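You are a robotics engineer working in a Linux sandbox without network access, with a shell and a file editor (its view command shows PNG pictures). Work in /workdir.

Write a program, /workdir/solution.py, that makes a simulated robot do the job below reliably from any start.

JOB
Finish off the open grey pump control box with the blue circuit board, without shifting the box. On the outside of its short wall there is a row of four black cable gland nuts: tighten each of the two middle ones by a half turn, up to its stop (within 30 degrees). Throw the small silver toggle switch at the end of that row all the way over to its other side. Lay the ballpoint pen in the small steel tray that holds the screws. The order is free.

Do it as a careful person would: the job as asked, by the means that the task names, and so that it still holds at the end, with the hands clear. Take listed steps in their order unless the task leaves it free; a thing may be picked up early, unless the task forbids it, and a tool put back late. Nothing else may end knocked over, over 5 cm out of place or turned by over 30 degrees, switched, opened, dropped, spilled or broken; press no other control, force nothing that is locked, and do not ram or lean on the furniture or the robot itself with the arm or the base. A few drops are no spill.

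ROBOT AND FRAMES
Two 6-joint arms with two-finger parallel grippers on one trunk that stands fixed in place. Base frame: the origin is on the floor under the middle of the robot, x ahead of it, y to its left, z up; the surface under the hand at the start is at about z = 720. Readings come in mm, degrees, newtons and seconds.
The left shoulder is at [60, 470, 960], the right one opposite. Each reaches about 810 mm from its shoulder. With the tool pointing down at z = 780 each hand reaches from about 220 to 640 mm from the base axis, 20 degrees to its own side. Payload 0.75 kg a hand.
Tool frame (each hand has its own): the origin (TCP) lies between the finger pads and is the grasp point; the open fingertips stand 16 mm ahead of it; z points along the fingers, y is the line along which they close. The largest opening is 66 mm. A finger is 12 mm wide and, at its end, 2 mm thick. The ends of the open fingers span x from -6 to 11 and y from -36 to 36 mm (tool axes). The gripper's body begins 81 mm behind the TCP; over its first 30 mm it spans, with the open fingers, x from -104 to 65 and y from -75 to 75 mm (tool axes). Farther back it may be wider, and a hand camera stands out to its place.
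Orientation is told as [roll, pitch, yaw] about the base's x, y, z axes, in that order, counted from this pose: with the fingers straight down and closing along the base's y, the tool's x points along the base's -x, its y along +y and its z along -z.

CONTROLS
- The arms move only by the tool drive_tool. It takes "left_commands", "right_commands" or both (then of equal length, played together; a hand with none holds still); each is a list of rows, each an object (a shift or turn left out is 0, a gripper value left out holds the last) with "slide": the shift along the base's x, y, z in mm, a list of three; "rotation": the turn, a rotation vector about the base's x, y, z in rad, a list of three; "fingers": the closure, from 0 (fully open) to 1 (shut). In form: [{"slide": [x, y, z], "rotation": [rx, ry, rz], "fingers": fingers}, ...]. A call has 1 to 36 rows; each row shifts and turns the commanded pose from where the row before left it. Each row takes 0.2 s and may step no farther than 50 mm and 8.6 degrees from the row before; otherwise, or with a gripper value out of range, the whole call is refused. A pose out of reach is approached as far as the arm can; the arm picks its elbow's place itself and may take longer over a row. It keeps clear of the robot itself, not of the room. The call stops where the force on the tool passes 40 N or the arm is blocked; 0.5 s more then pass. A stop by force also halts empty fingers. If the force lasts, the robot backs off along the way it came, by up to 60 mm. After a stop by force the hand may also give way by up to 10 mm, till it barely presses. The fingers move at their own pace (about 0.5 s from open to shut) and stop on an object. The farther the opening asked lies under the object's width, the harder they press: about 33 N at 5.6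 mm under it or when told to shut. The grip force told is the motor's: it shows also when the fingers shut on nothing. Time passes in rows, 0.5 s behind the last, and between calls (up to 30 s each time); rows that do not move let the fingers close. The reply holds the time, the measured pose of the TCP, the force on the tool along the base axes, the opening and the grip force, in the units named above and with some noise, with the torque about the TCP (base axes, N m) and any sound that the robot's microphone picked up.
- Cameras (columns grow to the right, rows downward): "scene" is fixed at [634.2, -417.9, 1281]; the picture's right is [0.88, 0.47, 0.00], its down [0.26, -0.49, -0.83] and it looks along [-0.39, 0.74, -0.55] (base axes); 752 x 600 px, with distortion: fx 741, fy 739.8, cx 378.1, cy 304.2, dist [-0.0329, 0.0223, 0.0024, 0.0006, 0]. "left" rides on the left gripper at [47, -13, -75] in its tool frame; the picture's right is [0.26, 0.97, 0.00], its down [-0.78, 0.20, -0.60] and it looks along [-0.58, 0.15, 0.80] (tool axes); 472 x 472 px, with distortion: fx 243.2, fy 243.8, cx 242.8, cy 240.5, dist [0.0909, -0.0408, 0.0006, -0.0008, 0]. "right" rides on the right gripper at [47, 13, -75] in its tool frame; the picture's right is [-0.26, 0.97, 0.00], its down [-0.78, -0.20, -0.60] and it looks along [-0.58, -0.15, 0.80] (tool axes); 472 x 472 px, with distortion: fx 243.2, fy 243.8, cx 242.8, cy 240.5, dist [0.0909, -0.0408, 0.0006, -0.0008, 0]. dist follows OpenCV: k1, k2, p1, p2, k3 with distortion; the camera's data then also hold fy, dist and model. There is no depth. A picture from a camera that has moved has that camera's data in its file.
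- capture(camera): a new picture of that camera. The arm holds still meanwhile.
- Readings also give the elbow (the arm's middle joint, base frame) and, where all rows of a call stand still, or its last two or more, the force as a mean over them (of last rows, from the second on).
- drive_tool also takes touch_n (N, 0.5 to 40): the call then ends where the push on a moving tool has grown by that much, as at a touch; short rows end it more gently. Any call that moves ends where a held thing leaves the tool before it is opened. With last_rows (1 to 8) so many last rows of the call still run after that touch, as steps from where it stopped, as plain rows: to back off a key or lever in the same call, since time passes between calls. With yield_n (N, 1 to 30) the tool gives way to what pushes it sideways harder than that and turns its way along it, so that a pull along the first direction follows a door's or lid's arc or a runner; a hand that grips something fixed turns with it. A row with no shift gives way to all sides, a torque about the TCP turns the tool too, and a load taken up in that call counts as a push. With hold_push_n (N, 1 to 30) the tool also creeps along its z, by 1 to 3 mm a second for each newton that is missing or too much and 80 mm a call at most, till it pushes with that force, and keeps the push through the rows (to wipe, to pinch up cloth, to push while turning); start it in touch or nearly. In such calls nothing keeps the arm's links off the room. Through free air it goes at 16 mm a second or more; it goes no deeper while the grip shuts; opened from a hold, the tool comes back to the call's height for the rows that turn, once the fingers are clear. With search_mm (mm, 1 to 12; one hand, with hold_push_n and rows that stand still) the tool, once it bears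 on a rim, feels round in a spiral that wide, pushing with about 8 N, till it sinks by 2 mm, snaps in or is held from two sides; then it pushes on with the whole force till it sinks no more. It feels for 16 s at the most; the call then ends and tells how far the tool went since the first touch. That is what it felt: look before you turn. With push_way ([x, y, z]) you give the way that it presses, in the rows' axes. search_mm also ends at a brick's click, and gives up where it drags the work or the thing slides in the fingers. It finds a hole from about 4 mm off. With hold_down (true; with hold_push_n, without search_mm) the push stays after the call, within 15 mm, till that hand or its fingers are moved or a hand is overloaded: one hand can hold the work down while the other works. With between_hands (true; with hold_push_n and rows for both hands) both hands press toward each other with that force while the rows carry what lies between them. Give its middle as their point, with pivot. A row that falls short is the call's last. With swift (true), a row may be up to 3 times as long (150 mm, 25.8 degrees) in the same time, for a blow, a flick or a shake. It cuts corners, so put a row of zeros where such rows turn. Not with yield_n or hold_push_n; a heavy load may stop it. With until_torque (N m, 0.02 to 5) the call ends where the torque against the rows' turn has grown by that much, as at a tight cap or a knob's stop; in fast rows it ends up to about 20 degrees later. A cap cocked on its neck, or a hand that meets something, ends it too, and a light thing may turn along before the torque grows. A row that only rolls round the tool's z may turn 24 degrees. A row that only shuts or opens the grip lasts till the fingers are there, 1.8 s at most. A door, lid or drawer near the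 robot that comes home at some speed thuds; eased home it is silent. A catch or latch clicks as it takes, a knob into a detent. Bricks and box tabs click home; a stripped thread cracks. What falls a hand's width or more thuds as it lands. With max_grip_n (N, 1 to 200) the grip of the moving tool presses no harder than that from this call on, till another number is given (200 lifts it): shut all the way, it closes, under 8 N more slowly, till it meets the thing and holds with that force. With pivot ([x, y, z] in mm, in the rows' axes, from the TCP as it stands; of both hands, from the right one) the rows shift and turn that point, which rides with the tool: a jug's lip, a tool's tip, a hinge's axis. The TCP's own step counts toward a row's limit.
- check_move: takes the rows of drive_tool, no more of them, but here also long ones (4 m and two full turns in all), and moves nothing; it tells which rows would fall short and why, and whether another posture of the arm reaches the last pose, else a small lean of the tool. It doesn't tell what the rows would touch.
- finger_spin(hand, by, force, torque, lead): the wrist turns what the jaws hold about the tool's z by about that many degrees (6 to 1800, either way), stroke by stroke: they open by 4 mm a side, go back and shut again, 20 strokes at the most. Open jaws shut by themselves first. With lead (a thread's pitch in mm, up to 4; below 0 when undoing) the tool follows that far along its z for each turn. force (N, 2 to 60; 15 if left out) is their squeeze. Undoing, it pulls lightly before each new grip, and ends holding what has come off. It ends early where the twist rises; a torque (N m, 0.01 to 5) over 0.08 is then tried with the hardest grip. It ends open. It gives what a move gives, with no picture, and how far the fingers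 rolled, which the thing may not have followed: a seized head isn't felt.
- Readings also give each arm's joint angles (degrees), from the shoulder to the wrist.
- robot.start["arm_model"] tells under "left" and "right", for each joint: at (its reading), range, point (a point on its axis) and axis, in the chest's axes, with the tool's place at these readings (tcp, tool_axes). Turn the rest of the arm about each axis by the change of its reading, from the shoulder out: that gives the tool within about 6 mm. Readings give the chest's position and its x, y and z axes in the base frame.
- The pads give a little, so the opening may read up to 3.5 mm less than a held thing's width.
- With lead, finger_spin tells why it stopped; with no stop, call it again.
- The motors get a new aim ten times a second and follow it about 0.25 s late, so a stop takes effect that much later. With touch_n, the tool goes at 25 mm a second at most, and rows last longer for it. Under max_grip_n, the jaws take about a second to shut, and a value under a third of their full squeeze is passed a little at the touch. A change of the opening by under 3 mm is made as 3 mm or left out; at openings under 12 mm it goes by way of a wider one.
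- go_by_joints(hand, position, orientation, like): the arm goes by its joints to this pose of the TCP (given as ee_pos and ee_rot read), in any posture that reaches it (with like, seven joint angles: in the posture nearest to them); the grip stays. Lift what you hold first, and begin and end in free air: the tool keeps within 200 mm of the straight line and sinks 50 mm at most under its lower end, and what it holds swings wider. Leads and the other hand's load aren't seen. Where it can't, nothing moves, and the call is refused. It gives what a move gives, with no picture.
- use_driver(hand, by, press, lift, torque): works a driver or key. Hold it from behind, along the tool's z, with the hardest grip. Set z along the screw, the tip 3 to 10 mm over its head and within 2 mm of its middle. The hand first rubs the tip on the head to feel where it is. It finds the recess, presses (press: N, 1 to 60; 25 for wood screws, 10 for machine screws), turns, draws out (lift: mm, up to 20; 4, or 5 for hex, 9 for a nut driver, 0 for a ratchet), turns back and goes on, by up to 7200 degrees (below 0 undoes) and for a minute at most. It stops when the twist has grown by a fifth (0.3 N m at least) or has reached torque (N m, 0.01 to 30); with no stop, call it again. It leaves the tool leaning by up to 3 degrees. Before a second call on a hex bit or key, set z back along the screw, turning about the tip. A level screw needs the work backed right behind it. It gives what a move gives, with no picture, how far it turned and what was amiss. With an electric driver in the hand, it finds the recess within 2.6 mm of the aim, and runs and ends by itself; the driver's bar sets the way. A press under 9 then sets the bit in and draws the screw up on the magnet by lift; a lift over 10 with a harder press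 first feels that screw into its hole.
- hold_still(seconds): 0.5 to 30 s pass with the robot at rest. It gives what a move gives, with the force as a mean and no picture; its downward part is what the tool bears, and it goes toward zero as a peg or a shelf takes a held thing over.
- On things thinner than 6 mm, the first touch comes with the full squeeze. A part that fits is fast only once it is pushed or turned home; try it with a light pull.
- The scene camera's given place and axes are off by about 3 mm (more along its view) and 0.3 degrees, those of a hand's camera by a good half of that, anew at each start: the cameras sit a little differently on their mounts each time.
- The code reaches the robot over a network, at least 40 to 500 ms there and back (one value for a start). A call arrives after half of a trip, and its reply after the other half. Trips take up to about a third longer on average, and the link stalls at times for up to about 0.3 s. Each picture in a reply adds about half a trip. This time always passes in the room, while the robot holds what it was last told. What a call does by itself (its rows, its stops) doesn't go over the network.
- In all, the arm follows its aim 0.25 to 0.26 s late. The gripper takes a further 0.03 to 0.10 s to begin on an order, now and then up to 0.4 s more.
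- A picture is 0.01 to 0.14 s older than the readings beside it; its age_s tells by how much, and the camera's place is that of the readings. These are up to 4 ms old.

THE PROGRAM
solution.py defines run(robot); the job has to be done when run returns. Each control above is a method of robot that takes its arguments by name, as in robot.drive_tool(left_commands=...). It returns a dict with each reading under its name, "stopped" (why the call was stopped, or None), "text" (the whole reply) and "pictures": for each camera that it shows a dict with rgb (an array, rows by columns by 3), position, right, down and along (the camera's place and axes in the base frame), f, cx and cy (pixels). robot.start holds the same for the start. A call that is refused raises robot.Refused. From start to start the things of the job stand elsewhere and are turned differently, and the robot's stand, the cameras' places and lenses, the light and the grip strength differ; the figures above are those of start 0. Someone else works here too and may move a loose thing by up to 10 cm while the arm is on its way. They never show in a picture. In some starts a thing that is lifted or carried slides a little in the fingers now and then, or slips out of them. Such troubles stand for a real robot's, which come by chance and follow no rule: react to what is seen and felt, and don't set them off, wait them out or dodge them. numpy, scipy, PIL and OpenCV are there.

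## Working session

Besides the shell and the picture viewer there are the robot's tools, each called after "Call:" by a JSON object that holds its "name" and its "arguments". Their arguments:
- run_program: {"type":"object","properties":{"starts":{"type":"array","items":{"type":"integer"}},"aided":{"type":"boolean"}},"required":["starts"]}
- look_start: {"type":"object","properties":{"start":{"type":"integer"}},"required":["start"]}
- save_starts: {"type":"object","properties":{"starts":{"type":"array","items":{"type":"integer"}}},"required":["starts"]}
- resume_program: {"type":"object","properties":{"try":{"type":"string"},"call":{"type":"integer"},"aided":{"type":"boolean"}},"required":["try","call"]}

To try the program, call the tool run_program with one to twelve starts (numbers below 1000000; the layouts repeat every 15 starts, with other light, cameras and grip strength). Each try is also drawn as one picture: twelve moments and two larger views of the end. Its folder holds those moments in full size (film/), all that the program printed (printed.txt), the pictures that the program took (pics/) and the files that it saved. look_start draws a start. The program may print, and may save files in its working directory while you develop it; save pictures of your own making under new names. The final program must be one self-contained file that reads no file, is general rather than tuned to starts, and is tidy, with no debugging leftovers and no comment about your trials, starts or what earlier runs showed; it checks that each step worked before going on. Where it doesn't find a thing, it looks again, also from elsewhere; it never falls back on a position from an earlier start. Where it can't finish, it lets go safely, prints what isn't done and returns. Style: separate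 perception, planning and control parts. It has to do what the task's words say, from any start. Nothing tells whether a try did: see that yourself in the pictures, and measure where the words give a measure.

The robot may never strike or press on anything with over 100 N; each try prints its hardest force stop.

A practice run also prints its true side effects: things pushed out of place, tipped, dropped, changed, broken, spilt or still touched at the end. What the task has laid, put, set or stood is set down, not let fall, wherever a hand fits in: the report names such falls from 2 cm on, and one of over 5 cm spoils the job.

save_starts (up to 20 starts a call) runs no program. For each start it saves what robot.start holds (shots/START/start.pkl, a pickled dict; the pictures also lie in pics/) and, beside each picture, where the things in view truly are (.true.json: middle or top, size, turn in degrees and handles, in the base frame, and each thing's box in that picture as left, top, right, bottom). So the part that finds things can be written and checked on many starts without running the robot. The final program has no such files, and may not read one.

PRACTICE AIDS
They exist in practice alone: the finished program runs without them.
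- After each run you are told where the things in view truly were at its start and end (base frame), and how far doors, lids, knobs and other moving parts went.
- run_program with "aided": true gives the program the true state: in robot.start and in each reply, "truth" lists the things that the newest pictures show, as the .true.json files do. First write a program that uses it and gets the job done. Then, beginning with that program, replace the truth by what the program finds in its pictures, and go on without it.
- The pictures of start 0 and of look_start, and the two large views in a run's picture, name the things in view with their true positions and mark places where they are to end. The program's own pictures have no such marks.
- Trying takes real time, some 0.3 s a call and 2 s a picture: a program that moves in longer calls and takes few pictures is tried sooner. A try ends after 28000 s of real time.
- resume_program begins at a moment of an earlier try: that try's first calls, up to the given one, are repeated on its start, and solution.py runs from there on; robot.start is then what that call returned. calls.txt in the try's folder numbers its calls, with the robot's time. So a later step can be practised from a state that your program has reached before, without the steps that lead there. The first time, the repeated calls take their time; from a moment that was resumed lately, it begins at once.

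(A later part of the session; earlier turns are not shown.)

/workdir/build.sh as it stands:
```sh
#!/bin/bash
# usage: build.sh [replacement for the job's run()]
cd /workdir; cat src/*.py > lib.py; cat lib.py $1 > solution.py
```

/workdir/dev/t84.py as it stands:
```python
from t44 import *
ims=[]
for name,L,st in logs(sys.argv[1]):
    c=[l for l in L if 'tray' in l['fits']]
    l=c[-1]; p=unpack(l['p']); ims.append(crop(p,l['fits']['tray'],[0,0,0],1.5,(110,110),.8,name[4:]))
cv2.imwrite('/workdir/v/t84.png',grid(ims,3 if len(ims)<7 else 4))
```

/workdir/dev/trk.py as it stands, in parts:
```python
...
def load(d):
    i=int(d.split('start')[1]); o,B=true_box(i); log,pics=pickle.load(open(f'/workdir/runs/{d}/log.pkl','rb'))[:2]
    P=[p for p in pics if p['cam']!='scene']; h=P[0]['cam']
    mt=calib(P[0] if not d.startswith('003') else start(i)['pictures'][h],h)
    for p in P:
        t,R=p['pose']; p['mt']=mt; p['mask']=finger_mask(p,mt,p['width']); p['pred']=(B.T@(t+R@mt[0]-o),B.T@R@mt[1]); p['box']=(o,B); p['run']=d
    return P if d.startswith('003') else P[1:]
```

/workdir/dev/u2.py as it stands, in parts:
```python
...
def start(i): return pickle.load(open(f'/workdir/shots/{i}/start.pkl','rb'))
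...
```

View /workdir/runs/032_start371/film.png

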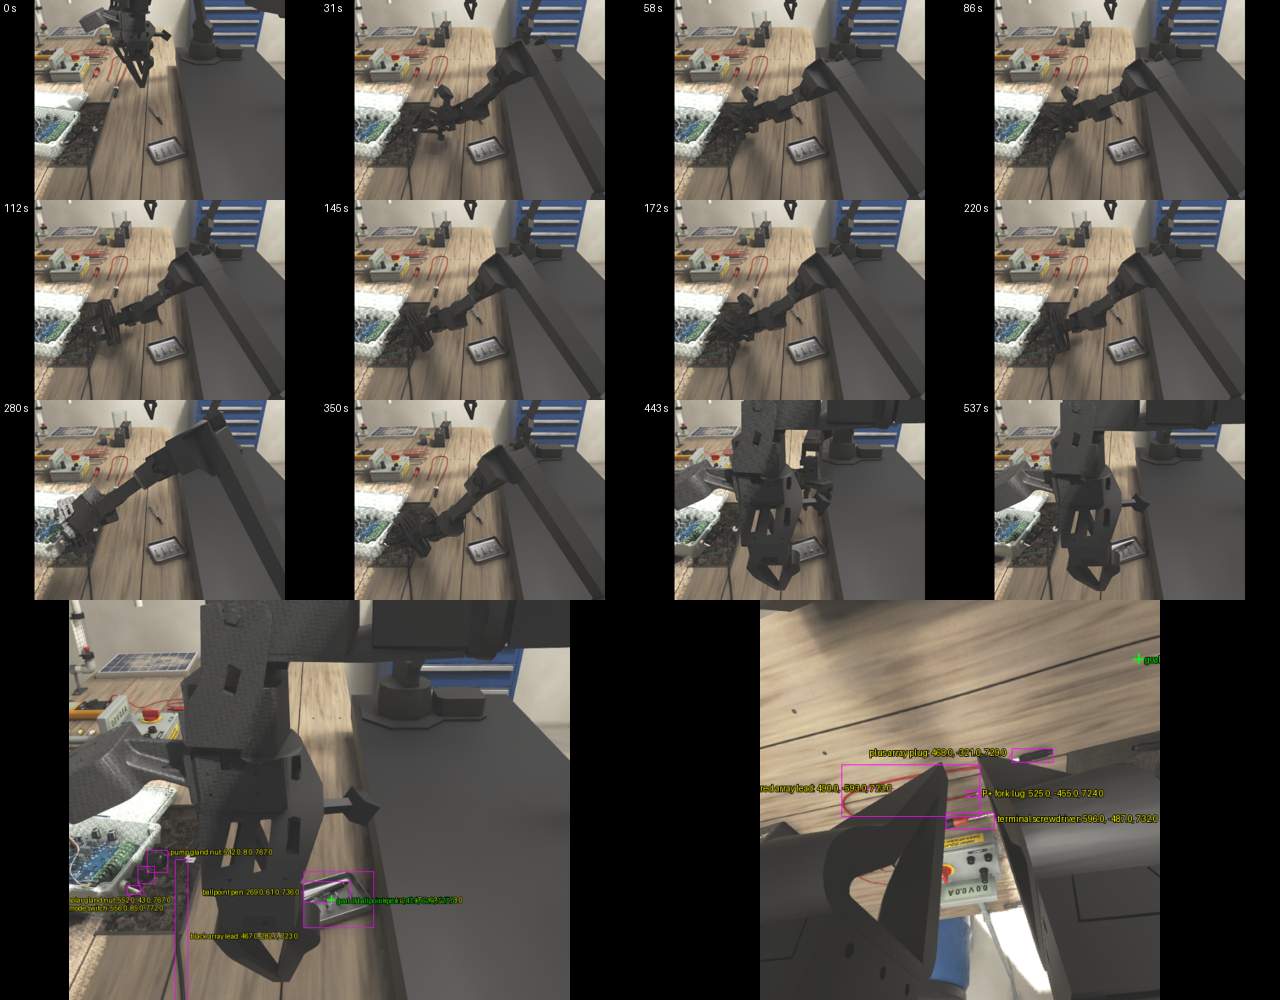

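View /workdir/v/t84.png

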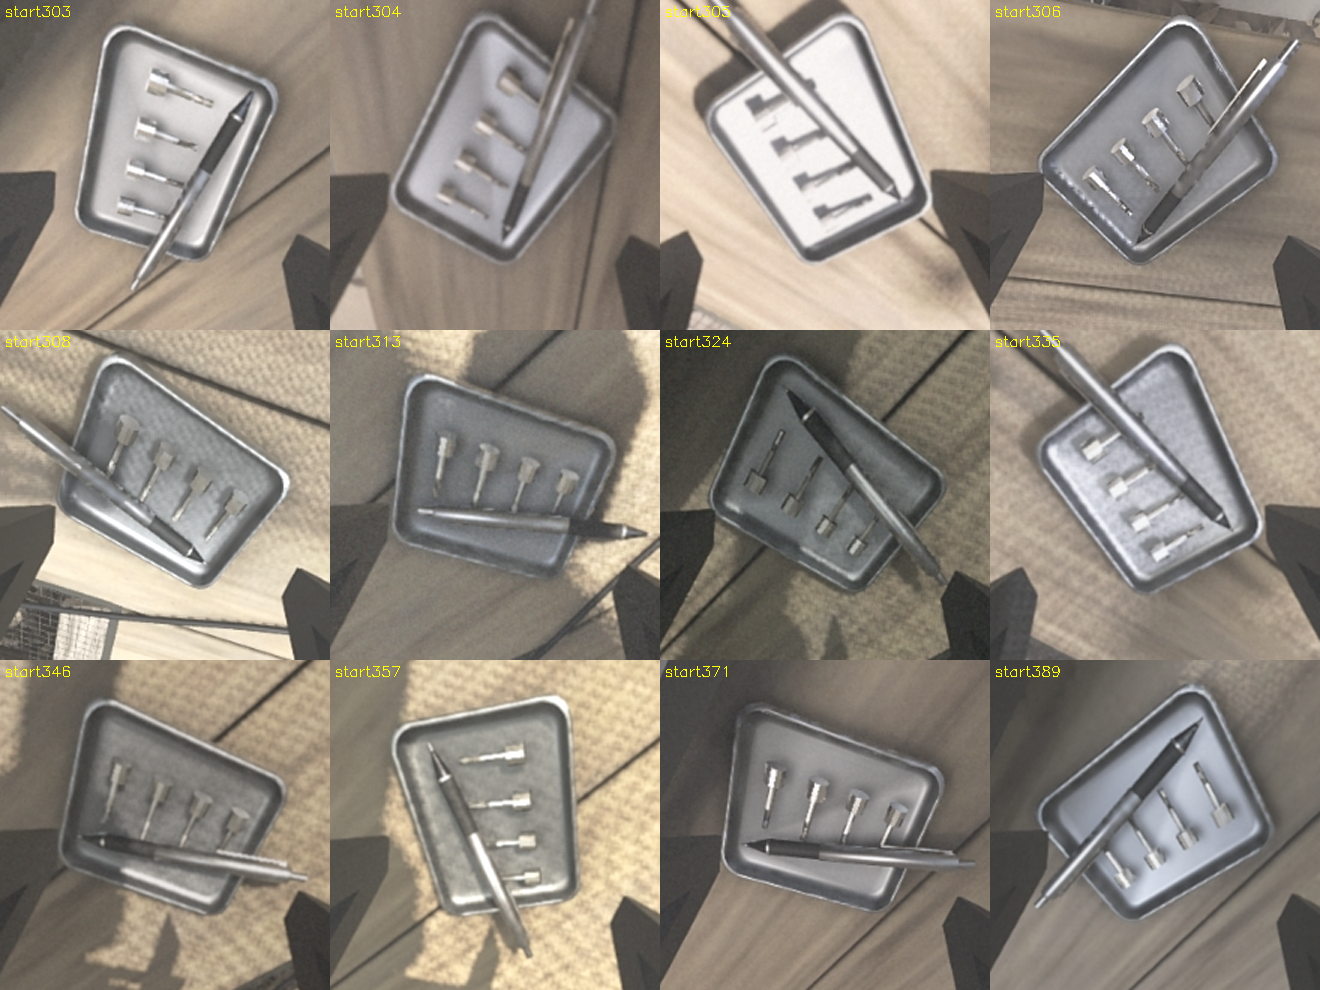

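```bash
cd /workdir/dev; ls x*.py; for f in x5.py x6.py x7.py; do echo "== $f"; cat $f; done
```

```text
x1.py
x2.py
x3.py
x4.py
x5.py
x6.py
x7.py
x7s.py
x8.py
== x5.py

def run(robot):
    T={t['name']:t for t in robot.start['truth']}
    t=T['pump gland nut']; yaw=np.degrees(np.arctan2(t['axis'][1],t['axis'][0]))
    rig=Rig(robot); E=rig.estimate; E.place('box',np.r_[t['pivot'],yaw],[5,5,.5,1.5])
    for h in HANDS: rig.capture(h)
    for g,f0,nm in ((GLANDS[1],21,'pump gland nut'),(GLANDS[2],5,'solar gland nut')):
        self=NutTurner(rig,g); arm=self.arm
        for d in (140,70): view_wall(rig,arm,self.middle,d,55)
        self.flat=f0; self.stop=f0+180+25
        self.plan=rig.planner.strokes(arm.hand,g)
        pr('PLAN',self.plan.first,self.plan.last,self.plan.attitude[:3,2]*100)
        opening, standoff = nut_opening(self.gland), -26 * self.plan.attitude[:3, 2] * [1, 1, 0.4]
        start = end = self._next_stroke()[1]
        arm.travel(self._grip_pose(start, standoff), opening)
        look_at_box(self.rig, arm)
        arm.settle(self._grip_pose(start, standoff), 1.5)
        arm.move(self._grip_pose(start), pace=4)
        for _ in range(8):
            flat, start, end = self._next_stroke()
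            arm.roll_towards(self._grip_pose(start))
            look_at_box(self.rig, arm)
            arm.settle(self._grip_pose(start)); arm.grip(0, NUT_SQUEEZE)
            rec=[]
            def note(a): rec.append('%d:%d/%.1f/%d'%(self.flat+a-flat-f0,_T[nm]['now'],arm.opening()-g.flats,100*arm.reading('wrist_torque')@arm.told_tool()[:3,2]))
            note(start)
            for a in np.linspace(start,end,int((end-start)/10)+2)[1:]:
                arm.roll_towards(self._grip_pose(a), free=False); note(a)
            self.flat += end - flat
            arm.grip(opening)
            pr('STROKE',int(start),*rec,_ts()[-8:])
            look_at_box(self.rig, arm)
            if self.flat > self.stop + 2: break
            arm.settle(self._grip_pose(end), 1.8)
        arm.move(self._grip_pose(end, standoff), pace=4)
== x6.py

NutTurner.attempt=ToggleThrower.attempt=lambda self:None
== x7.py

# ---- scenario test ----
def run(robot):
    import pickle,glob
    key=robot.start['left_ee_pos']; n=[int(f.split('/')[-2]) for f in glob.glob('/workdir/shots/*/start.pkl') if list(pickle.load(open(f,'rb'))['left_ee_pos'])==list(key)] if 0 else None
    kind=SCEN.get(tuple(key),'none'); pr('SCEN',kind); print('SCEN',kind)
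    rig=Rig(robot); E=rig.estimate; step=PenMover(rig); once=[1]
    def off(thing,d):
        if once and once.pop(): E.state[E.slots[thing][:2]]+=d; pr('FAIL (injected)',thing)
    pick0,carry0,lay0,lays0=PenMover._pick,PenMover._carry,PenMover._lay,PenPlanner.lays
    if kind=='pen':
        def pick(s,e): off('pen',[45,-50]); return pick0(s,e)
        PenMover._pick=pick
    if kind in ('tray','tray2'):
        v0=PenMover._view
        def view(s,thing,tool=None):
            if thing=='pen' and tool is not None: off('tray',[-50,-70] if kind=='tray' else [-20,25])
            return v0(s,thing,tool)
        PenMover._view=view
    if kind=='slip':
        def carry(s,e):
            if once and once.pop(): s.arm.trace(e.way[:len(e.way)//2]); s.arm.grip(20); s.arm.grip(0); e=e._replace(way=e.way[len(e.way)//2:])
            return carry0(s,e)
        PenMover._carry=carry
    if kind=='slip2':
        def lay(s,e):
            if once and once.pop(): s.arm.grip(20); s.arm.grip(0)
            return lay0(s,e)
        PenMover._lay=lay
    if kind=='relay':
        PenPlanner.lays=lambda s,p: () if once else lays0(s,p)
        sd0=PenMover._set_down
        def sd(s,t): once.clear(); return sd0(s,t)
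        PenMover._set_down=sd
    for task,attempt in [(step.task,step.attempt)]+[(h,functools.partial(rig.park,h)) for h in HANDS]:
        for _ in range(ATTEMPTS):
            try: attempt(); break
            except (StepFailed, robot.Refused) as failure: reason=failure; rig.recover()
        else: print(f"Not done: {task}: {reason}.")
```

```bash
cd /workdir/dev; cat x7s.py | cut -c1-600; python3 - <<'E'
import pickle
S={45:'pen',46:'tray',47:'slip',48:'slip2',49:'pen',50:'tray2',51:'pen',54:'slip',58:'tray'}
open('x7s.py','w').write('\nSCEN='+repr({tuple(pickle.load(open(f'/workdir/shots/{k}/start.pkl','rb'))['left_ee_pos']):v for k,v in S.items()})+'\n')
E
cd ..; ./build.sh "dev/x7s.py dev/x7.py dev/hook.py"
```

```text
SCEN={(358.4, 289.8, 965.4): 'pen', (405.2, 295.8, 968.8): 'tray2', (327.3, 135.4, 1027.9): 'slip', (330.9, 127.7, 1047.3): 'relay', (472.2, 327.1, 969.8): 'relay', (418.6, 301.4, 1064.3): 'pen'}
```

Call:
{"name": "run_program", "arguments": {"starts": [45,46,47,48,49,50,51,54,58], "aided": true}}

```text
start 45: the program ran to its end; ended at 283 s after 92 calls; force stops 0; side effects: none; picture: runs/033_start45/film.png
truly, at the start (base frame, mm): ballpoint pen middle [414.0, 47.0, 724.0], turned 154.0 degrees; screw tray middle [382.0, 266.0, 728.0], turned 27.0 degrees; pump gland nut middle [592.0, 58.0, 767.0], turned to 0.0 degrees (shut 0.0, open 180.0); solar gland nut middle [602.0, 92.0, 767.0], turned to 0.0 degrees (shut 0.0, open 180.0); mode switch middle [606.0, 135.0, 784.0], turned to -25.0 degrees (shut -25.0, open 25.0); knurled cover screw middle [370.0, 297.0, 728.0], turned 76.0 degrees; knurled cover screw middle [380.0, 277.0, 728.0], turned 76.0 degrees; knurled cover screw middle [391.0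, 256.0, 728.0], turned 76.0 degrees; knurled cover screw middle [401.0, 236.0, 728.0], turned 76.0 degrees; black array lead middle [517.0, 332.0, 723.0]; W fork lug middle [548.0, 405.0, 724.0], turned -33.0 degrees; V fork lug middle [580.0, 405.0, 724.0], turned -27.0 degrees; battery gland nut middle [609.0, 116.0, 767.0], turned to 0.0 degrees (shut 0.0, open 180.0); U fork lug middle [612.0, 405.0, 724.0], turned -22.0 degrees; sensor gland nut middle [589.0, 26.0, 767.0], turned to 0.0 degrees (shut 0.0, open 180.0); B+ terminal screw middle [681.0, 114.0, 766.0], turned to 0.0 degrees (shut 0.0, open 360.0)
truly, at the end (base frame, mm): ballpoint pen middle [380.0, 246.0, 735.0], turned -48.0 degrees; screw tray middle [382.0, 266.0, 728.0], turned 27.0 degrees; pump gland nut middle [592.0, 58.0, 767.0], turned to 0.0 degrees (shut 0.0, open 180.0); solar gland nut middle [602.0, 92.0, 767.0], turned to 0.0 degrees (shut 0.0, open 180.0); mode switch middle [606.0, 135.0, 784.0], turned to -25.0 degrees (shut -25.0, open 25.0); knurled cover screw middle [370.0, 297.0, 728.0], turned 76.0 degrees; knurled cover screw middle [380.0, 277.0, 728.0], turned 76.0 degrees; knurled cover screw middle [391.0, 256.0, 728.0], turned 76.0 degrees; knurled cover screw middle [402.0, 236.0, 728.0], turned 76.0 degrees; black array lead middle [517.0, 332.0, 723.0]; W fork lug middle [548.0, 405.0, 724.0], turned -33.0 degrees; plus array plug middle [519.0, -271.0, 729.0], turned 0.0 degrees; red array lead middle [540.0, -543.0, 723.0]; V fork lug middle [580.0, 405.0, 724.0], turned -27.0 degrees; P+ fork lug middle [575.0, -405.0, 724.0], turned 114.0 degrees; U fork lug middle [612.0, 405.0, 724.0], turned -22.0 degrees
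truly, parts that move: pump gland nut turns from 0 (shut) to 180 (open) degrees: 0 at the start, 0 to 0 on the way, 0 at the end; solar gland nut turns from 0 (shut) to 180 (open) degrees: 0 at the start, 0 to 0 on the way, 0 at the end; mode switch turns from -25 (shut) to 25 (open) degrees: -25 at the start, -25 to -25 on the way, -25 at the end; battery gland nut turns from 0 (shut) to 180 (open) degrees: 0 at the start, 0 to 0 on the way, 0 at the end; sensor gland nut turns from 0 (shut) to 180 (open) degrees: 0 at the start, 0 to 0 on the way, 0 at the end; B+ terminal screw turns from 0 (shut) to 360 (open) degrees: 0 at the start, 0 to 0 on the way, 0 at the end; TANK terminal screw turns from 0 (shut) to 360 (open) degrees: 0 at the start, 0 to 0 on the way, 0 at the end; COM2 terminal screw turns from 0 (shut) to 360 (open) degrees: 0 at the start, 0 to 0 on the way, 0 at the end
SCEN pen

start 46: the program ran to its end; ended at 325 s after 101 calls; force stops 0; side effects: none; picture: runs/033_start46/film.png
truly, at the start (base frame, mm): ballpoint pen middle [379.0, -136.0, 724.0], turned 147.0 degrees; screw tray middle [338.0, 103.0, 728.0], turned 121.0 degrees; pump gland nut middle [542.0, 7.0, 767.0], turned to 0.0 degrees (shut 0.0, open 180.0); solar gland nut middle [552.0, 42.0, 767.0], turned to 0.0 degrees (shut 0.0, open 180.0); mode switch middle [556.0, 85.0, 784.0], turned to -25.0 degrees (shut -25.0, open 25.0); black array lead middle [467.0, 282.0, 723.0]; W fork lug middle [498.0, 355.0, 724.0], turned -33.0 degrees; V fork lug middle [530.0, 355.0, 724.0], turned -27.0 degrees; U fork lug middle [562.0, 355.0, 724.0], turned -22.0 degrees; knurled cover screw middle [367.0, 124.0, 728.0], turned 169.0 degrees; knurled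 cover screw middle [347.0, 112.0, 728.0], turned 169.0 degrees; knurled cover screw middle [308.0, 89.0, 728.0], turned 169.0 degrees; knurled cover screw middle [327.0, 101.0, 728.0], turned 169.0 degrees; battery gland nut middle [559.0, 66.0, 767.0], turned to 0.0 degrees (shut 0.0, open 180.0); sensor gland nut middle [539.0, -24.0, 767.0], turned to 0.0 degrees (shut 0.0, open 180.0); minus array plug middle [501.0, -80.0, 729.0], turned 171.0 degrees
truly, at the end (base frame, mm): ballpoint pen middle [361.0, 106.0, 736.0], turned 45.0 degrees; screw tray middle [338.0, 103.0, 728.0], turned 121.0 degrees; pump gland nut middle [542.0, 7.0, 767.0], turned to 0.0 degrees (shut 0.0, open 180.0); solar gland nut middle [552.0, 42.0, 767.0], turned to 0.0 degrees (shut 0.0, open 180.0); mode switch middle [556.0, 85.0, 784.0], turned to -25.0 degrees (shut -25.0, open 25.0); plus array plug middle [468.0, -321.0, 729.0], turned 0.0 degrees; W fork lug middle [498.0, 355.0, 724.0], turned -33.0 degrees; black array lead middle [467.0, 282.0, 723.0]; P+ fork lug middle [525.0, -455.0, 724.0], turned 114.0 degrees; V fork lug middle [530.0, 355.0, 724.0], turned -27.0 degrees; red array lead middle [490.0, -593.0, 723.0]; U fork lug middle [562.0, 355.0, 724.0], turned -22.0 degrees; knurled cover screw middle [367.0, 124.0, 728.0], turned 169.0 degrees; knurled cover screw middle [347.0, 112.0, 728.0], turned 169.0 degrees
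truly, parts that move: pump gland nut turns from 0 (shut) to 180 (open) degrees: 0 at the start, 0 to 0 on the way, 0 at the end; solar gland nut turns from 0 (shut) to 180 (open) degrees: 0 at the start, 0 to 0 on the way, 0 at the end; mode switch turns from -25 (shut) to 25 (open) degrees: -25 at the start, -25 to -25 on the way, -25 at the end; battery gland nut turns from 0 (shut) to 180 (open) degrees: 0 at the start, 0 to 0 on the way, 0 at the end; sensor gland nut turns from 0 (shut) to 180 (open) degrees: 0 at the start, 0 to 0 on the way, 0 at the end; B+ terminal screw turns from 0 (shut) to 360 (open) degrees: 0 at the start, 0 to 0 on the way, 0 at the end; U terminal screw turns from 0 (shut) to 360 (open) degrees: 0 at the start, 0 to 0 on the way, 0 at the end; P+ terminal screw turns from 0 (shut) to 360 (open) degrees: 0 at the start, 0 to 0 on the way, 0 at the end
SCEN tray

start 47: the program ran to its end; ended at 257 s after 87 calls; force stops 0; side effects: none; picture: runs/033_start47/film.png
truly, at the start (base frame, mm): ballpoint pen middle [327.0, 12.0, 724.0], turned -173.0 degrees; screw tray middle [354.0, 229.0, 728.0], turned -28.0 degrees; pump gland nut middle [542.0, 57.0, 767.0], turned to 0.0 degrees (shut 0.0, open 180.0); solar gland nut middle [552.0, 92.0, 767.0], turned to 0.0 degrees (shut 0.0, open 180.0); mode switch middle [556.0, 135.0, 784.0], turned to -25.0 degrees (shut -25.0, open 25.0); knurled cover screw middle [373.0, 257.0, 728.0], turned 21.0 degrees; knurled cover screw middle [362.0, 236.0, 728.0], turned 21.0 degrees; black array lead middle [467.0, 332.0, 723.0]; knurled cover screw middle [351.0, 216.0, 728.0], turned 21.0 degrees; knurled cover screw middle [341.0, 196.0, 728.0], turned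 21.0 degrees; W fork lug middle [498.0, 405.0, 724.0], turned -33.0 degrees; sensor gland nut middle [539.0, 26.0, 767.0], turned to 0.0 degrees (shut 0.0, open 180.0); minus array plug middle [501.0, -30.0, 729.0], turned 171.0 degrees; V fork lug middle [530.0, 405.0, 724.0], turned -27.0 degrees; U fork lug middle [562.0, 405.0, 724.0], turned -22.0 degrees; battery gland nut middle [559.0, 116.0, 767.0], turned to 0.0 degrees (shut 0.0, open 180.0)
truly, at the end (base frame, mm): ballpoint pen middle [335.0, 215.0, 736.0], turned -103.0 degrees; screw tray middle [354.0, 228.0, 728.0], turned -28.0 degrees; pump gland nut middle [542.0, 57.0, 767.0], turned to 0.0 degrees (shut 0.0, open 180.0); solar gland nut middle [552.0, 92.0, 767.0], turned to 0.0 degrees (shut 0.0, open 180.0); mode switch middle [556.0, 135.0, 784.0], turned to -25.0 degrees (shut -25.0, open 25.0); knurled cover screw middle [373.0, 256.0, 728.0], turned 21.0 degrees; black array lead middle [467.0, 332.0, 723.0]; W fork lug middle [498.0, 405.0, 724.0], turned -33.0 degrees; knurled cover screw middle [362.0, 236.0, 728.0], turned 21.0 degrees; knurled cover screw middle [352.0, 215.0, 728.0], turned 21.0 degrees; plus array plug middle [468.0, -271.0, 729.0], turned 0.0 degrees; V fork lug middle [530.0, 405.0, 724.0], turned -27.0 degrees; red array lead middle [490.0, -543.0, 723.0]; knurled cover screw middle [341.0, 195.0, 728.0], turned 21.0 degrees; P+ fork lug middle [525.0, -405.0, 724.0], turned 114.0 degrees; U fork lug middle [562.0, 405.0, 724.0], turned -22.0 degrees
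truly, parts that move: pump gland nut turns from 0 (shut) to 180 (open) degrees: 0 at the start, 0 to 0 on the way, 0 at the end; solar gland nut turns from 0 (shut) to 180 (open) degrees: 0 at the start, 0 to 0 on the way, 0 at the end; mode switch turns from -25 (shut) to 25 (open) degrees: -25 at the start, -25 to -25 on the way, -25 at the end; sensor gland nut turns from 0 (shut) to 180 (open) degrees: 0 at the start, 0 to 0 on the way, 0 at the end; battery gland nut turns from 0 (shut) to 180 (open) degrees: 0 at the start, 0 to 0 on the way, 0 at the end; speed knob turns from 0 (shut) to 270 (open) degrees: 0 at the start, 0 to 0 on the way, 0 at the end; timer knob turns from 0 (shut) to 270 (open) degrees: 0 at the start, 0 to 0 on the way, 0 at the end
SCEN slip

start 48: the program ran to its end; ended at 165 s after 55 calls; force stops 0; side effects: none; picture: runs/033_start48/film.png
truly, at the start (base frame, mm): ballpoint pen middle [269.0, -157.0, 724.0], turned -24.0 degrees; screw tray middle [264.0, 174.0, 728.0], turned -150.0 degrees; pump gland nut middle [542.0, 58.0, 767.0], turned to 0.0 degrees (shut 0.0, open 180.0); solar gland nut middle [552.0, 92.0, 767.0], turned to 0.0 degrees (shut 0.0, open 180.0); mode switch middle [556.0, 135.0, 784.0], turned to -25.0 degrees (shut -25.0, open 25.0); black array lead middle [467.0, 332.0, 723.0]; W fork lug middle [498.0, 405.0, 724.0], turned -33.0 degrees; V fork lug middle [530.0, 405.0, 724.0], turned -27.0 degrees; U fork lug middle [562.0, 405.0, 724.0], turned -22.0 degrees; minus array plug middle [501.0, -30.0, 729.0], turned 171.0 degrees; sensor gland nut middle [539.0, 26.0, 767.0], turned to 0.0 degrees (shut 0.0, open 180.0); battery gland nut middle [559.0, 116.0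, 767.0], turned to 0.0 degrees (shut 0.0, open 180.0); knurled cover screw middle [277.0, 143.0, 728.0], turned -102.0 degrees; knurled cover screw middle [266.0, 163.0, 728.0], turned -102.0 degrees; plus array plug middle [469.0, -271.0, 729.0], turned 0.0 degrees; knurled cover screw middle [255.0, 183.0, 728.0], turned -102.0 degrees
truly, at the end (base frame, mm): ballpoint pen middle [307.0, 126.0, 738.0], turned -77.0 degrees; screw tray middle [264.0, 174.0, 728.0], turned -150.0 degrees; pump gland nut middle [542.0, 58.0, 767.0], turned to 0.0 degrees (shut 0.0, open 180.0); solar gland nut middle [552.0, 92.0, 767.0], turned to 0.0 degrees (shut 0.0, open 180.0); mode switch middle [556.0, 135.0, 784.0], turned to -25.0 degrees (shut -25.0, open 25.0); black array lead middle [467.0, 332.0, 723.0]; plus array plug middle [469.0, -271.0, 729.0], turned 0.0 degrees; knurled cover screw middle [243.0, 203.0, 728.0], turned -102.0 degrees; red array lead middle [490.0, -543.0, 723.0]; P+ fork lug middle [525.0, -405.0, 724.0], turned 114.0 degrees; knurled cover screw middle [255.0, 183.0, 728.0], turned -102.0 degrees; knurled cover screw middle [266.0, 163.0, 728.0], turned -102.0 degrees; knurled cover screw middle [277.0, 143.0, 728.0], turned -102.0 degrees; terminal screwdriver middle [597.0, -437.0, 732.0], turned 2.0 degrees
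truly, parts that move: pump gland nut turns from 0 (shut) to 180 (open) degrees: 0 at the start, 0 to 0 on the way, 0 at the end; solar gland nut turns from 0 (shut) to 180 (open) degrees: 0 at the start, 0 to 0 on the way, 0 at the end; mode switch turns from -25 (shut) to 25 (open) degrees: -25 at the start, -25 to -25 on the way, -25 at the end; sensor gland nut turns from 0 (shut) to 180 (open) degrees: 0 at the start, 0 to 0 on the way, 0 at the end; battery gland nut turns from 0 (shut) to 180 (open) degrees: 0 at the start, 0 to 0 on the way, 0 at the end; speed knob turns from 0 (shut) to 270 (open) degrees: 0 at the start, 0 to 0 on the way, 0 at the end; timer knob turns from 0 (shut) to 270 (open) degrees: 0 at the start, 0 to 0 on the way, 0 at the end
SCEN slip2

start 49: the program ran to its end; ended at 222 s after 76 calls; force stops 0; side effects: none; picture: runs/033_start49/film.png
truly, at the start (base frame, mm): ballpoint pen middle [564.0, -188.0, 724.0], turned 41.0 degrees; screw tray middle [319.0, 46.0, 728.0], turned -167.0 degrees; pump gland nut middle [590.0, 176.0, 767.0], turned to 0.0 degrees (shut 0.0, open 180.0); solar gland nut middle [572.0, 208.0, 767.0], turned to 0.0 degrees (shut 0.0, open 180.0); mode switch middle [545.0, 241.0, 784.0], turned to -25.0 degrees (shut -25.0, open 25.0); knurled cover screw middle [323.0, 13.0, 728.0], turned -119.0 degrees; knurled cover screw middle [318.0, 35.0, 728.0], turned -119.0 degrees; knurled cover screw middle [313.0, 58.0, 728.0], turned -119.0 degrees; knurled cover screw middle [308.0, 80.0, 728.0], turned -119.0 degrees; battery gland nut middle [561.0, 230.0, 767.0], turned to 0.0 degrees (shut 0.0, open 180.0); black array lead middle [342.0, 318.0, 723.0]; sensor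 gland nut middle [610.0, 152.0, 767.0], turned to 0.0 degrees (shut 0.0, open 180.0); W fork lug middle [313.0, 391.0, 724.0], turned 12.0 degrees; B+ terminal screw middle [613.0, 279.0, 766.0], turned to 0.0 degrees (shut 0.0, open 360.0); B- terminal screw middle [618.0, 271.0, 766.0], turned to 0.0 degrees (shut 0.0, open 360.0); P+ terminal screw middle [624.0, 263.0, 766.0], turned to 0.0 degrees (shut 0.0, open 360.0)
truly, at the end (base frame, mm): ballpoint pen middle [328.0, 72.0, 736.0], turned 117.0 degrees; screw tray middle [319.0, 46.0, 728.0], turned -167.0 degrees; pump gland nut middle [590.0, 176.0, 767.0], turned to 0.0 degrees (shut 0.0, open 180.0); solar gland nut middle [572.0, 208.0, 767.0], turned to 0.0 degrees (shut 0.0, open 180.0); mode switch middle [545.0, 241.0, 784.0], turned to -25.0 degrees (shut -25.0, open 25.0); W fork lug middle [313.0, 391.0, 724.0], turned 12.0 degrees; V fork lug middle [336.0, 414.0, 724.0], turned 18.0 degrees; U fork lug middle [359.0, 436.0, 724.0], turned 23.0 degrees; black array lead middle [342.0, 318.0, 723.0]; blue pump wire middle [324.0, 574.0, 723.0]; yellow pump wire middle [306.0, 576.0, 723.0]; brown pump wire middle [341.0, 571.0, 723.0]; battery gland nut middle [561.0, 230.0, 767.0], turned to 0.0 degrees (shut 0.0, open 180.0); B+ terminal screw middle [613.0, 279.0, 766.0], turned to 0.0 degrees (shut 0.0, open 360.0)
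truly, parts that move: pump gland nut turns from 0 (shut) to 180 (open) degrees: 0 at the start, 0 to 0 on the way, 0 at the end; solar gland nut turns from 0 (shut) to 180 (open) degrees: 0 at the start, 0 to 0 on the way, 0 at the end; mode switch turns from -25 (shut) to 25 (open) degrees: -25 at the start, -25 to -25 on the way, -25 at the end; battery gland nut turns from 0 (shut) to 180 (open) degrees: 0 at the start, 0 to 0 on the way, 0 at the end; sensor gland nut turns from 0 (shut) to 180 (open) degrees: 0 at the start, 0 to 0 on the way, 0 at the end; B+ terminal screw turns from 0 (shut) to 360 (open) degrees: 0 at the start, 0 to 0 on the way, 0 at the end; B- terminal screw turns from 0 (shut) to 360 (open) degrees: 0 at the start, 0 to 0 on the way, 0 at the end; P+ terminal screw turns from 0 (shut) to 360 (open) degrees: 0 at the start, 0 to 0 on the way, 0 at the end
SCEN pen

start 50: the program ran to its end; ended at 279 s after 93 calls; force stops 0; side effects: none; picture: runs/033_start50/film.png
truly, at the start (base frame, mm): ballpoint pen middle [378.0, -176.0, 724.0], turned 139.0 degrees; screw tray middle [382.0, -39.0, 728.0], turned -20.0 degrees; pump gland nut middle [592.0, 7.0, 767.0], turned to 0.0 degrees (shut 0.0, open 180.0); solar gland nut middle [602.0, 42.0, 767.0], turned to 0.0 degrees (shut 0.0, open 180.0); mode switch middle [606.0, 85.0, 784.0], turned to -25.0 degrees (shut -25.0, open 25.0); knurled cover screw middle [397.0, -9.0, 728.0], turned 28.0 degrees; knurled cover screw middle [373.0, -74.0, 728.0], turned 28.0 degrees; knurled cover screw middle [389.0, -31.0, 728.0], turned 28.0 degrees; knurled cover screw middle [381.0, -52.0, 728.0], turned 28.0 degrees; black array lead middle [517.0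, 282.0, 723.0]; battery gland nut middle [609.0, 66.0, 767.0], turned to 0.0 degrees (shut 0.0, open 180.0); sensor gland nut middle [589.0, -24.0, 767.0], turned to 0.0 degrees (shut 0.0, open 180.0); plus array plug middle [518.0, -321.0, 729.0], turned 0.0 degrees; minus array plug middle [551.0, -80.0, 729.0], turned 171.0 degrees; W fork lug middle [548.0, 355.0, 724.0], turned -33.0 degrees
truly, at the end (base frame, mm): ballpoint pen middle [366.0, -50.0, 735.0], turned -96.0 degrees; screw tray middle [382.0, -39.0, 728.0], turned -20.0 degrees; pump gland nut middle [592.0, 7.0, 767.0], turned to 0.0 degrees (shut 0.0, open 180.0); solar gland nut middle [602.0, 42.0, 767.0], turned to 0.0 degrees (shut 0.0, open 180.0); mode switch middle [606.0, 85.0, 784.0], turned to -25.0 degrees (shut -25.0, open 25.0); plus array plug middle [518.0, -321.0, 729.0], turned 0.0 degrees; W fork lug middle [548.0, 355.0, 724.0], turned -33.0 degrees; black array lead middle [517.0, 282.0, 723.0]; P+ fork lug middle [575.0, -455.0, 724.0], turned 114.0 degrees; V fork lug middle [580.0, 355.0, 724.0], turned -27.0 degrees; red array lead middle [540.0, -593.0, 723.0]
truly, parts that move: pump gland nut turns from 0 (shut) to 180 (open) degrees: 0 at the start, 0 to 0 on the way, 0 at the end; solar gland nut turns from 0 (shut) to 180 (open) degrees: 0 at the start, 0 to 0 on the way, 0 at the end; mode switch turns from -25 (shut) to 25 (open) degrees: -25 at the start, -25 to -25 on the way, -25 at the end; battery gland nut turns from 0 (shut) to 180 (open) degrees: 0 at the start, 0 to 0 on the way, 0 at the end; sensor gland nut turns from 0 (shut) to 180 (open) degrees: 0 at the start, 0 to 0 on the way, 0 at the end; TANK terminal screw turns from 0 (shut) to 360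 (open) degrees: 0 at the start, 0 to 0 on the way, 0 at the end; COM2 terminal screw turns from 0 (shut) to 360 (open) degrees: 0 at the start, 0 to 0 on the way, 0 at the end; COM1 terminal screw turns from 0 (shut) to 360 (open) degrees: 0 at the start, 0 to 0 on the way, 0 at the end
SCEN tray2

start 51: the program ran to its end; ended at 206 s after 76 calls; force stops 0; side effects: none; picture: runs/033_start51/film.png
truly, at the start (base frame, mm): ballpoint pen middle [223.0, -68.0, 724.0], turned 53.0 degrees; screw tray middle [345.0, 100.0, 728.0], turned -178.0 degrees; pump gland nut middle [530.0, -166.0, 767.0], turned to 0.0 degrees (shut 0.0, open 180.0); solar gland nut middle [561.0, -148.0, 767.0], turned to 0.0 degrees (shut 0.0, open 180.0); mode switch middle [595.0, -121.0, 784.0], turned to -25.0 degrees (shut -25.0, open 25.0); sensor gland nut middle [506.0, -186.0, 767.0], turned to 0.0 degrees (shut 0.0, open 180.0); minus array plug middle [440.0, -199.0, 729.0], turned 127.0 degrees; TANK terminal screw middle [542.0, -247.0, 766.0], turned to 0.0 degrees (shut 0.0, open 360.0); COM2 terminal screw middle [550.0, -242.0, 766.0], turned to 0.0 degrees (shut 0.0, open 360.0); COM1 terminal screw middle [558.0, -236.0, 766.0], turned to 0.0 degrees (shut 0.0, open 360.0); WELL terminal screw middle [566.0, -231.0, 766.0], turned to 0.0 degrees (shut 0.0, open 360.0); speed knob middle [552.0, -285.0, 773.0], turned to 0.0 degrees (shut 0.0, open 270.0); W terminal screw middle [579.0, -222.0, 766.0], turned to 0.0 degrees (shut 0.0, open 360.0); battery gland nut middle [583.0, -136.0, 767.0], turned to 0.0 degrees (shut 0.0, open 180.0); V terminal screw middle [587.0, -217.0, 766.0], turned to 0.0 degrees (shut 0.0, open 360.0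); U terminal screw middle [595.0, -212.0, 766.0], turned to 0.0 degrees (shut 0.0, open 360.0)
truly, at the end (base frame, mm): ballpoint pen middle [355.0, 119.0, 735.0], turned 104.0 degrees; screw tray middle [345.0, 100.0, 728.0], turned -178.0 degrees; pump gland nut middle [530.0, -166.0, 767.0], turned to 0.0 degrees (shut 0.0, open 180.0); solar gland nut middle [561.0, -148.0, 767.0], turned to 0.0 degrees (shut 0.0, open 180.0); mode switch middle [595.0, -121.0, 784.0], turned to -25.0 degrees (shut -25.0, open 25.0); fuse carrier middle [335.0, -653.0, 799.0], turned -135.0 degrees; plus array plug middle [246.0, -346.0, 729.0], turned -45.0 degrees; P+ fork lug middle [191.0, -481.0, 724.0], turned 69.0 degrees; terminal screwdriver middle [219.0, -554.0, 732.0], turned -43.0 degrees; isolator switch middle [238.0, -702.0, 794.0], turned to 0.0 degrees (shut 0.0, open 90.0); control box cover middle [504.0, -464.0, 731.0], turned -145.0 degrees; speed knob middle [552.0, -285.0, 773.0], turned to 0.0 degrees (shut 0.0, open 270.0); timer knob middle [570.0, -312.0, 773.0], turned to 0.0 degrees (shut 0.0, open 270.0); minus array plug middle [440.0, -199.0, 729.0], turned 127.0 degrees; TANK terminal screw middle [542.0, -247.0, 766.0], turned to 0.0 degrees (shut 0.0, open 360.0); COM2 terminal screw middle [550.0, -242.0, 766.0], turned to 0.0 degrees (shut 0.0, open 360.0)
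truly, parts that move: pump gland nut turns from 0 (shut) to 180 (open) degrees: 0 at the start, 0 to 0 on the way, 0 at the end; solar gland nut turns from 0 (shut) to 180 (open) degrees: 0 at the start, 0 to 0 on the way, 0 at the end; mode switch turns from -25 (shut) to 25 (open) degrees: -25 at the start, -25 to -25 on the way, -25 at the end; sensor gland nut turns from 0 (shut) to 180 (open) degrees: 0 at the start, 0 to 0 on the way, 0 at the end; TANK terminal screw turns from 0 (shut) to 360 (open) degrees: 0 at the start, 0 to 0 on the way, 0 at the end; COM2 terminal screw turns from 0 (shut) to 360 (open) degrees: 0 at the start, 0 to 0 on the way, 0 at the end; COM1 terminal screw turns from 0 (shut) to 360 (open) degrees: 0 at the start, 0 to 0 on the way, 0 at the end; WELL terminal screw turns from 0 (shut) to 360 (open) degrees: 0 at the start, 0 to 0 on the way, 0 at the end
SCEN pen

start 54: the program ran to its end; ended at 285 s after 97 calls; force stops 0; side effects: none; picture: runs/033_start54/film.png
truly, at the start (base frame, mm): ballpoint pen middle [284.0, -172.0, 724.0], turned -23.0 degrees; screw tray middle [275.0, 100.0, 728.0], turned -78.0 degrees; pump gland nut middle [492.0, -43.0, 767.0], turned to 0.0 degrees (shut 0.0, open 180.0); solar gland nut middle [502.0, -8.0, 767.0], turned to 0.0 degrees (shut 0.0, open 180.0); mode switch middle [506.0, 35.0, 784.0], turned to -25.0 degrees (shut -25.0, open 25.0); sensor gland nut middle [489.0, -74.0, 767.0], turned to 0.0 degrees (shut 0.0, open 180.0); minus array plug middle [451.0, -130.0, 729.0], turned 171.0 degrees; knurled cover screw middle [308.0, 103.0, 728.0], turned -30.0 degrees; battery gland nut middle [509.0, 16.0, 767.0], turned to 0.0 degrees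 (shut 0.0, open 180.0); black array lead middle [417.0, 232.0, 723.0]; knurled cover screw middle [286.0, 99.0, 728.0], turned -30.0 degrees; TANK terminal screw middle [558.0, -91.0, 766.0], turned to 0.0 degrees (shut 0.0, open 360.0); knurled cover screw middle [263.0, 94.0, 728.0], turned -30.0 degrees; COM1 terminal screw middle [562.0, -73.0, 766.0], turned to 0.0 degrees (shut 0.0, open 360.0); WELL terminal screw middle [564.0, -63.0, 766.0], turned to 0.0 degrees (shut 0.0, open 360.0); speed knob middle [592.0, -111.0, 773.0], turned to 0.0 degrees (shut 0.0, open 270.0)
truly, at the end (base frame, mm): ballpoint pen middle [253.0, 107.0, 736.0], turned -155.0 degrees; screw tray middle [275.0, 100.0, 728.0], turned -78.0 degrees; pump gland nut middle [492.0, -43.0, 767.0], turned to 0.0 degrees (shut 0.0, open 180.0); solar gland nut middle [502.0, -8.0, 767.0], turned to 0.0 degrees (shut 0.0, open 180.0); mode switch middle [506.0, 35.0, 784.0], turned to -25.0 degrees (shut -25.0, open 25.0); plus array plug middle [418.0, -371.0, 729.0], turned 0.0 degrees; P+ fork lug middle [475.0, -505.0, 724.0], turned 114.0 degrees; W fork lug middle [448.0, 305.0, 724.0], turned -33.0 degrees; V fork lug middle [480.0, 305.0, 724.0], turned -27.0 degrees; black array lead middle [417.0, 232.0, 723.0]; U fork lug middle [512.0, 305.0, 724.0], turned -22.0 degrees; red array lead middle [440.0, -643.0, 723.0]; terminal screwdriver middle [546.0, -537.0, 732.0], turned 2.0 degrees; yellow pump wire middle [574.0, 441.0, 723.0]; blue pump wire middle [585.0, 427.0, 723.0]; brown pump wire middle [595.0, 412.0, 723.0]
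truly, parts that move: pump gland nut turns from 0 (shut) to 180 (open) degrees: 0 at the start, 0 to 0 on the way, 0 at the end; solar gland nut turns from 0 (shut) to 180 (open) degrees: 0 at the start, 0 to 0 on the way, 0 at the end; mode switch turns from -25 (shut) to 25 (open) degrees: -25 at the start, -25 to -25 on the way, -25 at the end; sensor gland nut turns from 0 (shut) to 180 (open) degrees: 0 at the start, 0 to 0 on the way, 0 at the end; battery gland nut turns from 0 (shut) to 180 (open) degrees: 0 at the start, 0 to 0 on the way, 0 at the end; TANK terminal screw turns from 0 (shut) to 360 (open) degrees: 0 at the start, 0 to 0 on the way, 0 at the end; COM1 terminal screw turns from 0 (shut) to 360 (open) degrees: 0 at the start, 0 to 0 on the way, 0 at the end; WELL terminal screw turns from 0 (shut) to 360 (open) degrees: 0 at the start, 0 to 0 on the way, 0 at the end
SCEN slip

start 58: the program ran to its end; ended at 299 s after 104 calls; force stops 0; side effects: none; picture: runs/033_start58/film.png
truly, at the start (base frame, mm): ballpoint pen middle [227.0, -241.0, 724.0], turned -59.0 degrees; screw tray middle [361.0, 92.0, 728.0], turned 126.0 degrees; pump gland nut middle [542.0, -93.0, 767.0], turned to 0.0 degrees (shut 0.0, open 180.0); solar gland nut middle [552.0, -58.0, 767.0], turned to 0.0 degrees (shut 0.0, open 180.0); mode switch middle [556.0, -15.0, 784.0], turned to -25.0 degrees (shut -25.0, open 25.0); minus array plug middle [501.0, -180.0, 729.0], turned 171.0 degrees; plus array plug middle [468.0, -421.0, 729.0], turned 0.0 degrees; knurled cover screw middle [351.0, 89.0, 728.0], turned 175.0 degrees; knurled cover screw middle [369.0, 102.0, 728.0], turned 175.0 degrees; sensor gland nut middle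 [539.0, -124.0, 767.0], turned to 0.0 degrees (shut 0.0, open 180.0); knurled cover screw middle [332.0, 75.0, 728.0], turned 175.0 degrees; knurled cover screw middle [388.0, 116.0, 728.0], turned 175.0 degrees; TANK terminal screw middle [608.0, -141.0, 766.0], turned to 0.0 degrees (shut 0.0, open 360.0); black array lead middle [467.0, 182.0, 723.0]; COM2 terminal screw middle [610.0, -132.0, 766.0], turned to 0.0 degrees (shut 0.0, open 360.0); COM1 terminal screw middle [612.0, -123.0, 766.0], turned to 0.0 degrees (shut 0.0, open 360.0)
truly, at the end (base frame, mm): ballpoint pen middle [392.0, 101.0, 738.0], turned -130.0 degrees; screw tray middle [361.0, 92.0, 728.0], turned 126.0 degrees; pump gland nut middle [542.0, -93.0, 767.0], turned to 0.0 degrees (shut 0.0, open 180.0); solar gland nut middle [552.0, -58.0, 767.0], turned to 0.0 degrees (shut 0.0, open 180.0); mode switch middle [556.0, -15.0, 784.0], turned to -25.0 degrees (shut -25.0, open 25.0); plus array plug middle [468.0, -421.0, 729.0], turned 0.0 degrees; W fork lug middle [498.0, 255.0, 724.0], turned -33.0 degrees; P+ fork lug middle [525.0, -555.0, 724.0], turned 114.0 degrees; V fork lug middle [530.0, 255.0, 724.0], turned -27.0 degrees; black array lead middle [467.0, 182.0, 723.0]; minus array plug middle [501.0, -180.0, 729.0], turned 171.0 degrees; knurled cover screw middle [388.0, 116.0, 728.0], turned 175.0 degrees
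truly, parts that move: pump gland nut turns from 0 (shut) to 180 (open) degrees: 0 at the start, 0 to 0 on the way, 0 at the end; solar gland nut turns from 0 (shut) to 180 (open) degrees: 0 at the start, 0 to 0 on the way, 0 at the end; mode switch turns from -25 (shut) to 25 (open) degrees: -25 at the start, -25 to -25 on the way, -25 at the end; sensor gland nut turns from 0 (shut) to 180 (open) degrees: 0 at the start, 0 to 0 on the way, 0 at the end; TANK terminal screw turns from 0 (shut) to 360 (open) degrees: 0 at the start, 0 to 0 on the way, 0 at the end; COM2 terminal screw turns from 0 (shut) to 360 (open) degrees: 0 at the start, 0 to 0 on the way, 0 at the end; COM1 terminal screw turns from 0 (shut) to 360 (open) degrees: 0 at the start, 0 to 0 on the way, 0 at the end; battery gland nut turns from 0 (shut) to 180 (open) degrees: 0 at the start, 0 to 0 on the way, 0 at the end
SCEN tray
```

```bash
cd /workdir; tail -28 runs/033_start48/out.txt | cut -c1-170; cd dev; python3 t84.py '033*'
```

```text
r grip<lay [298.5 126.4 757.2] miss [-0.1 0.5 -1.5] w 0.0 F 9 | 0.0 0.0 -25.0 [0 0 0] pen [307 126 738] -77.0 [717.0, 760.0]
match 18 pen_outline 0.77 36.1
slid [ 4.3 2.8 -3.8 0. -3.8 -3.6]
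r move<_lay [277.3 168.7 758. ] miss [1.4 1.2 2. ] w 0.0 F 23 | 0.0 0.0 -25.0 [0 0 0] pen [307 126 738] -77.0 [717.0, 760.0]
FAIL it is not between the fingers
r travel<park [ 295.1 -421.9 1041.2] miss [-1.6 1.2 7.5] w 0.0 F 2 | 0.0 0.0 -25.0 [0 0 0] pen [307 126 738] -77.0 [717.0, 760.0]
l travel<_sights [246.4 195.6 848.8] miss [ 0. 1.1 -1.1] w 66.0 F 4 | 0.0 0.0 -25.0 [0 0 0] pen [307 126 738] -77.0 [717.0, 760.0]
match 19 tray_outline 0.91 0.4
look 19 left tray [-2.8 2.2 0. -0.4 0.2 0.8] sup 0.91 strain 0.4
l travel<_sights [245.2 195.5 852.1] miss [ 0.9 -0.4 2.2] w 66.0 F 3 | 0.0 0.0 -25.0 [0 0 0] pen [307 126 738] -77.0 [717.0, 760.0]
match 20 tray_outline 0.91 0.5
look 20 left tray [-0.4 0.4 0.2 -0. 0.2 -0. ] sup 0.91 strain 0.5
match 20 pen_outline 0.38 9.6
match 20 pen_outline 0.48 25.9
match 20 pen_outline 0.46 14.8
match 20 pen_outline 0.54 18.4
match 20 pen_outline 0.6 22.6
match 20 pen_outline 0.37 6.6
match 20 pen_outline 0.29 11.3
match 20 pen_outline 0.34 14.0
in tray False
l travel<_sights [244.6 194.6 896.7] miss [ 0.3 -1.3 1.8] w 66.0 F 3 | 0.0 0.0 -25.0 [0 0 0] pen [307 126 738] -77.0 [717.0, 760.0]
match 21 tray_outline 0.92 0.2
look 21 left tray [ 0.8 -0.1 -0.1 -0. -0.2 -0. ] sup 0.92 strain 0.2
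match 21 pen_outline 0.37 9.3
in tray True
l travel<park [ 296.1 422. 1035.8] miss [-0.6 -0.9 2. ] w 66.0 F 2 | 0.0 0.0 -25.0 [0 0 0] pen [307 126 738] -77.0 [717.0, 760.0]
cpu 35
```

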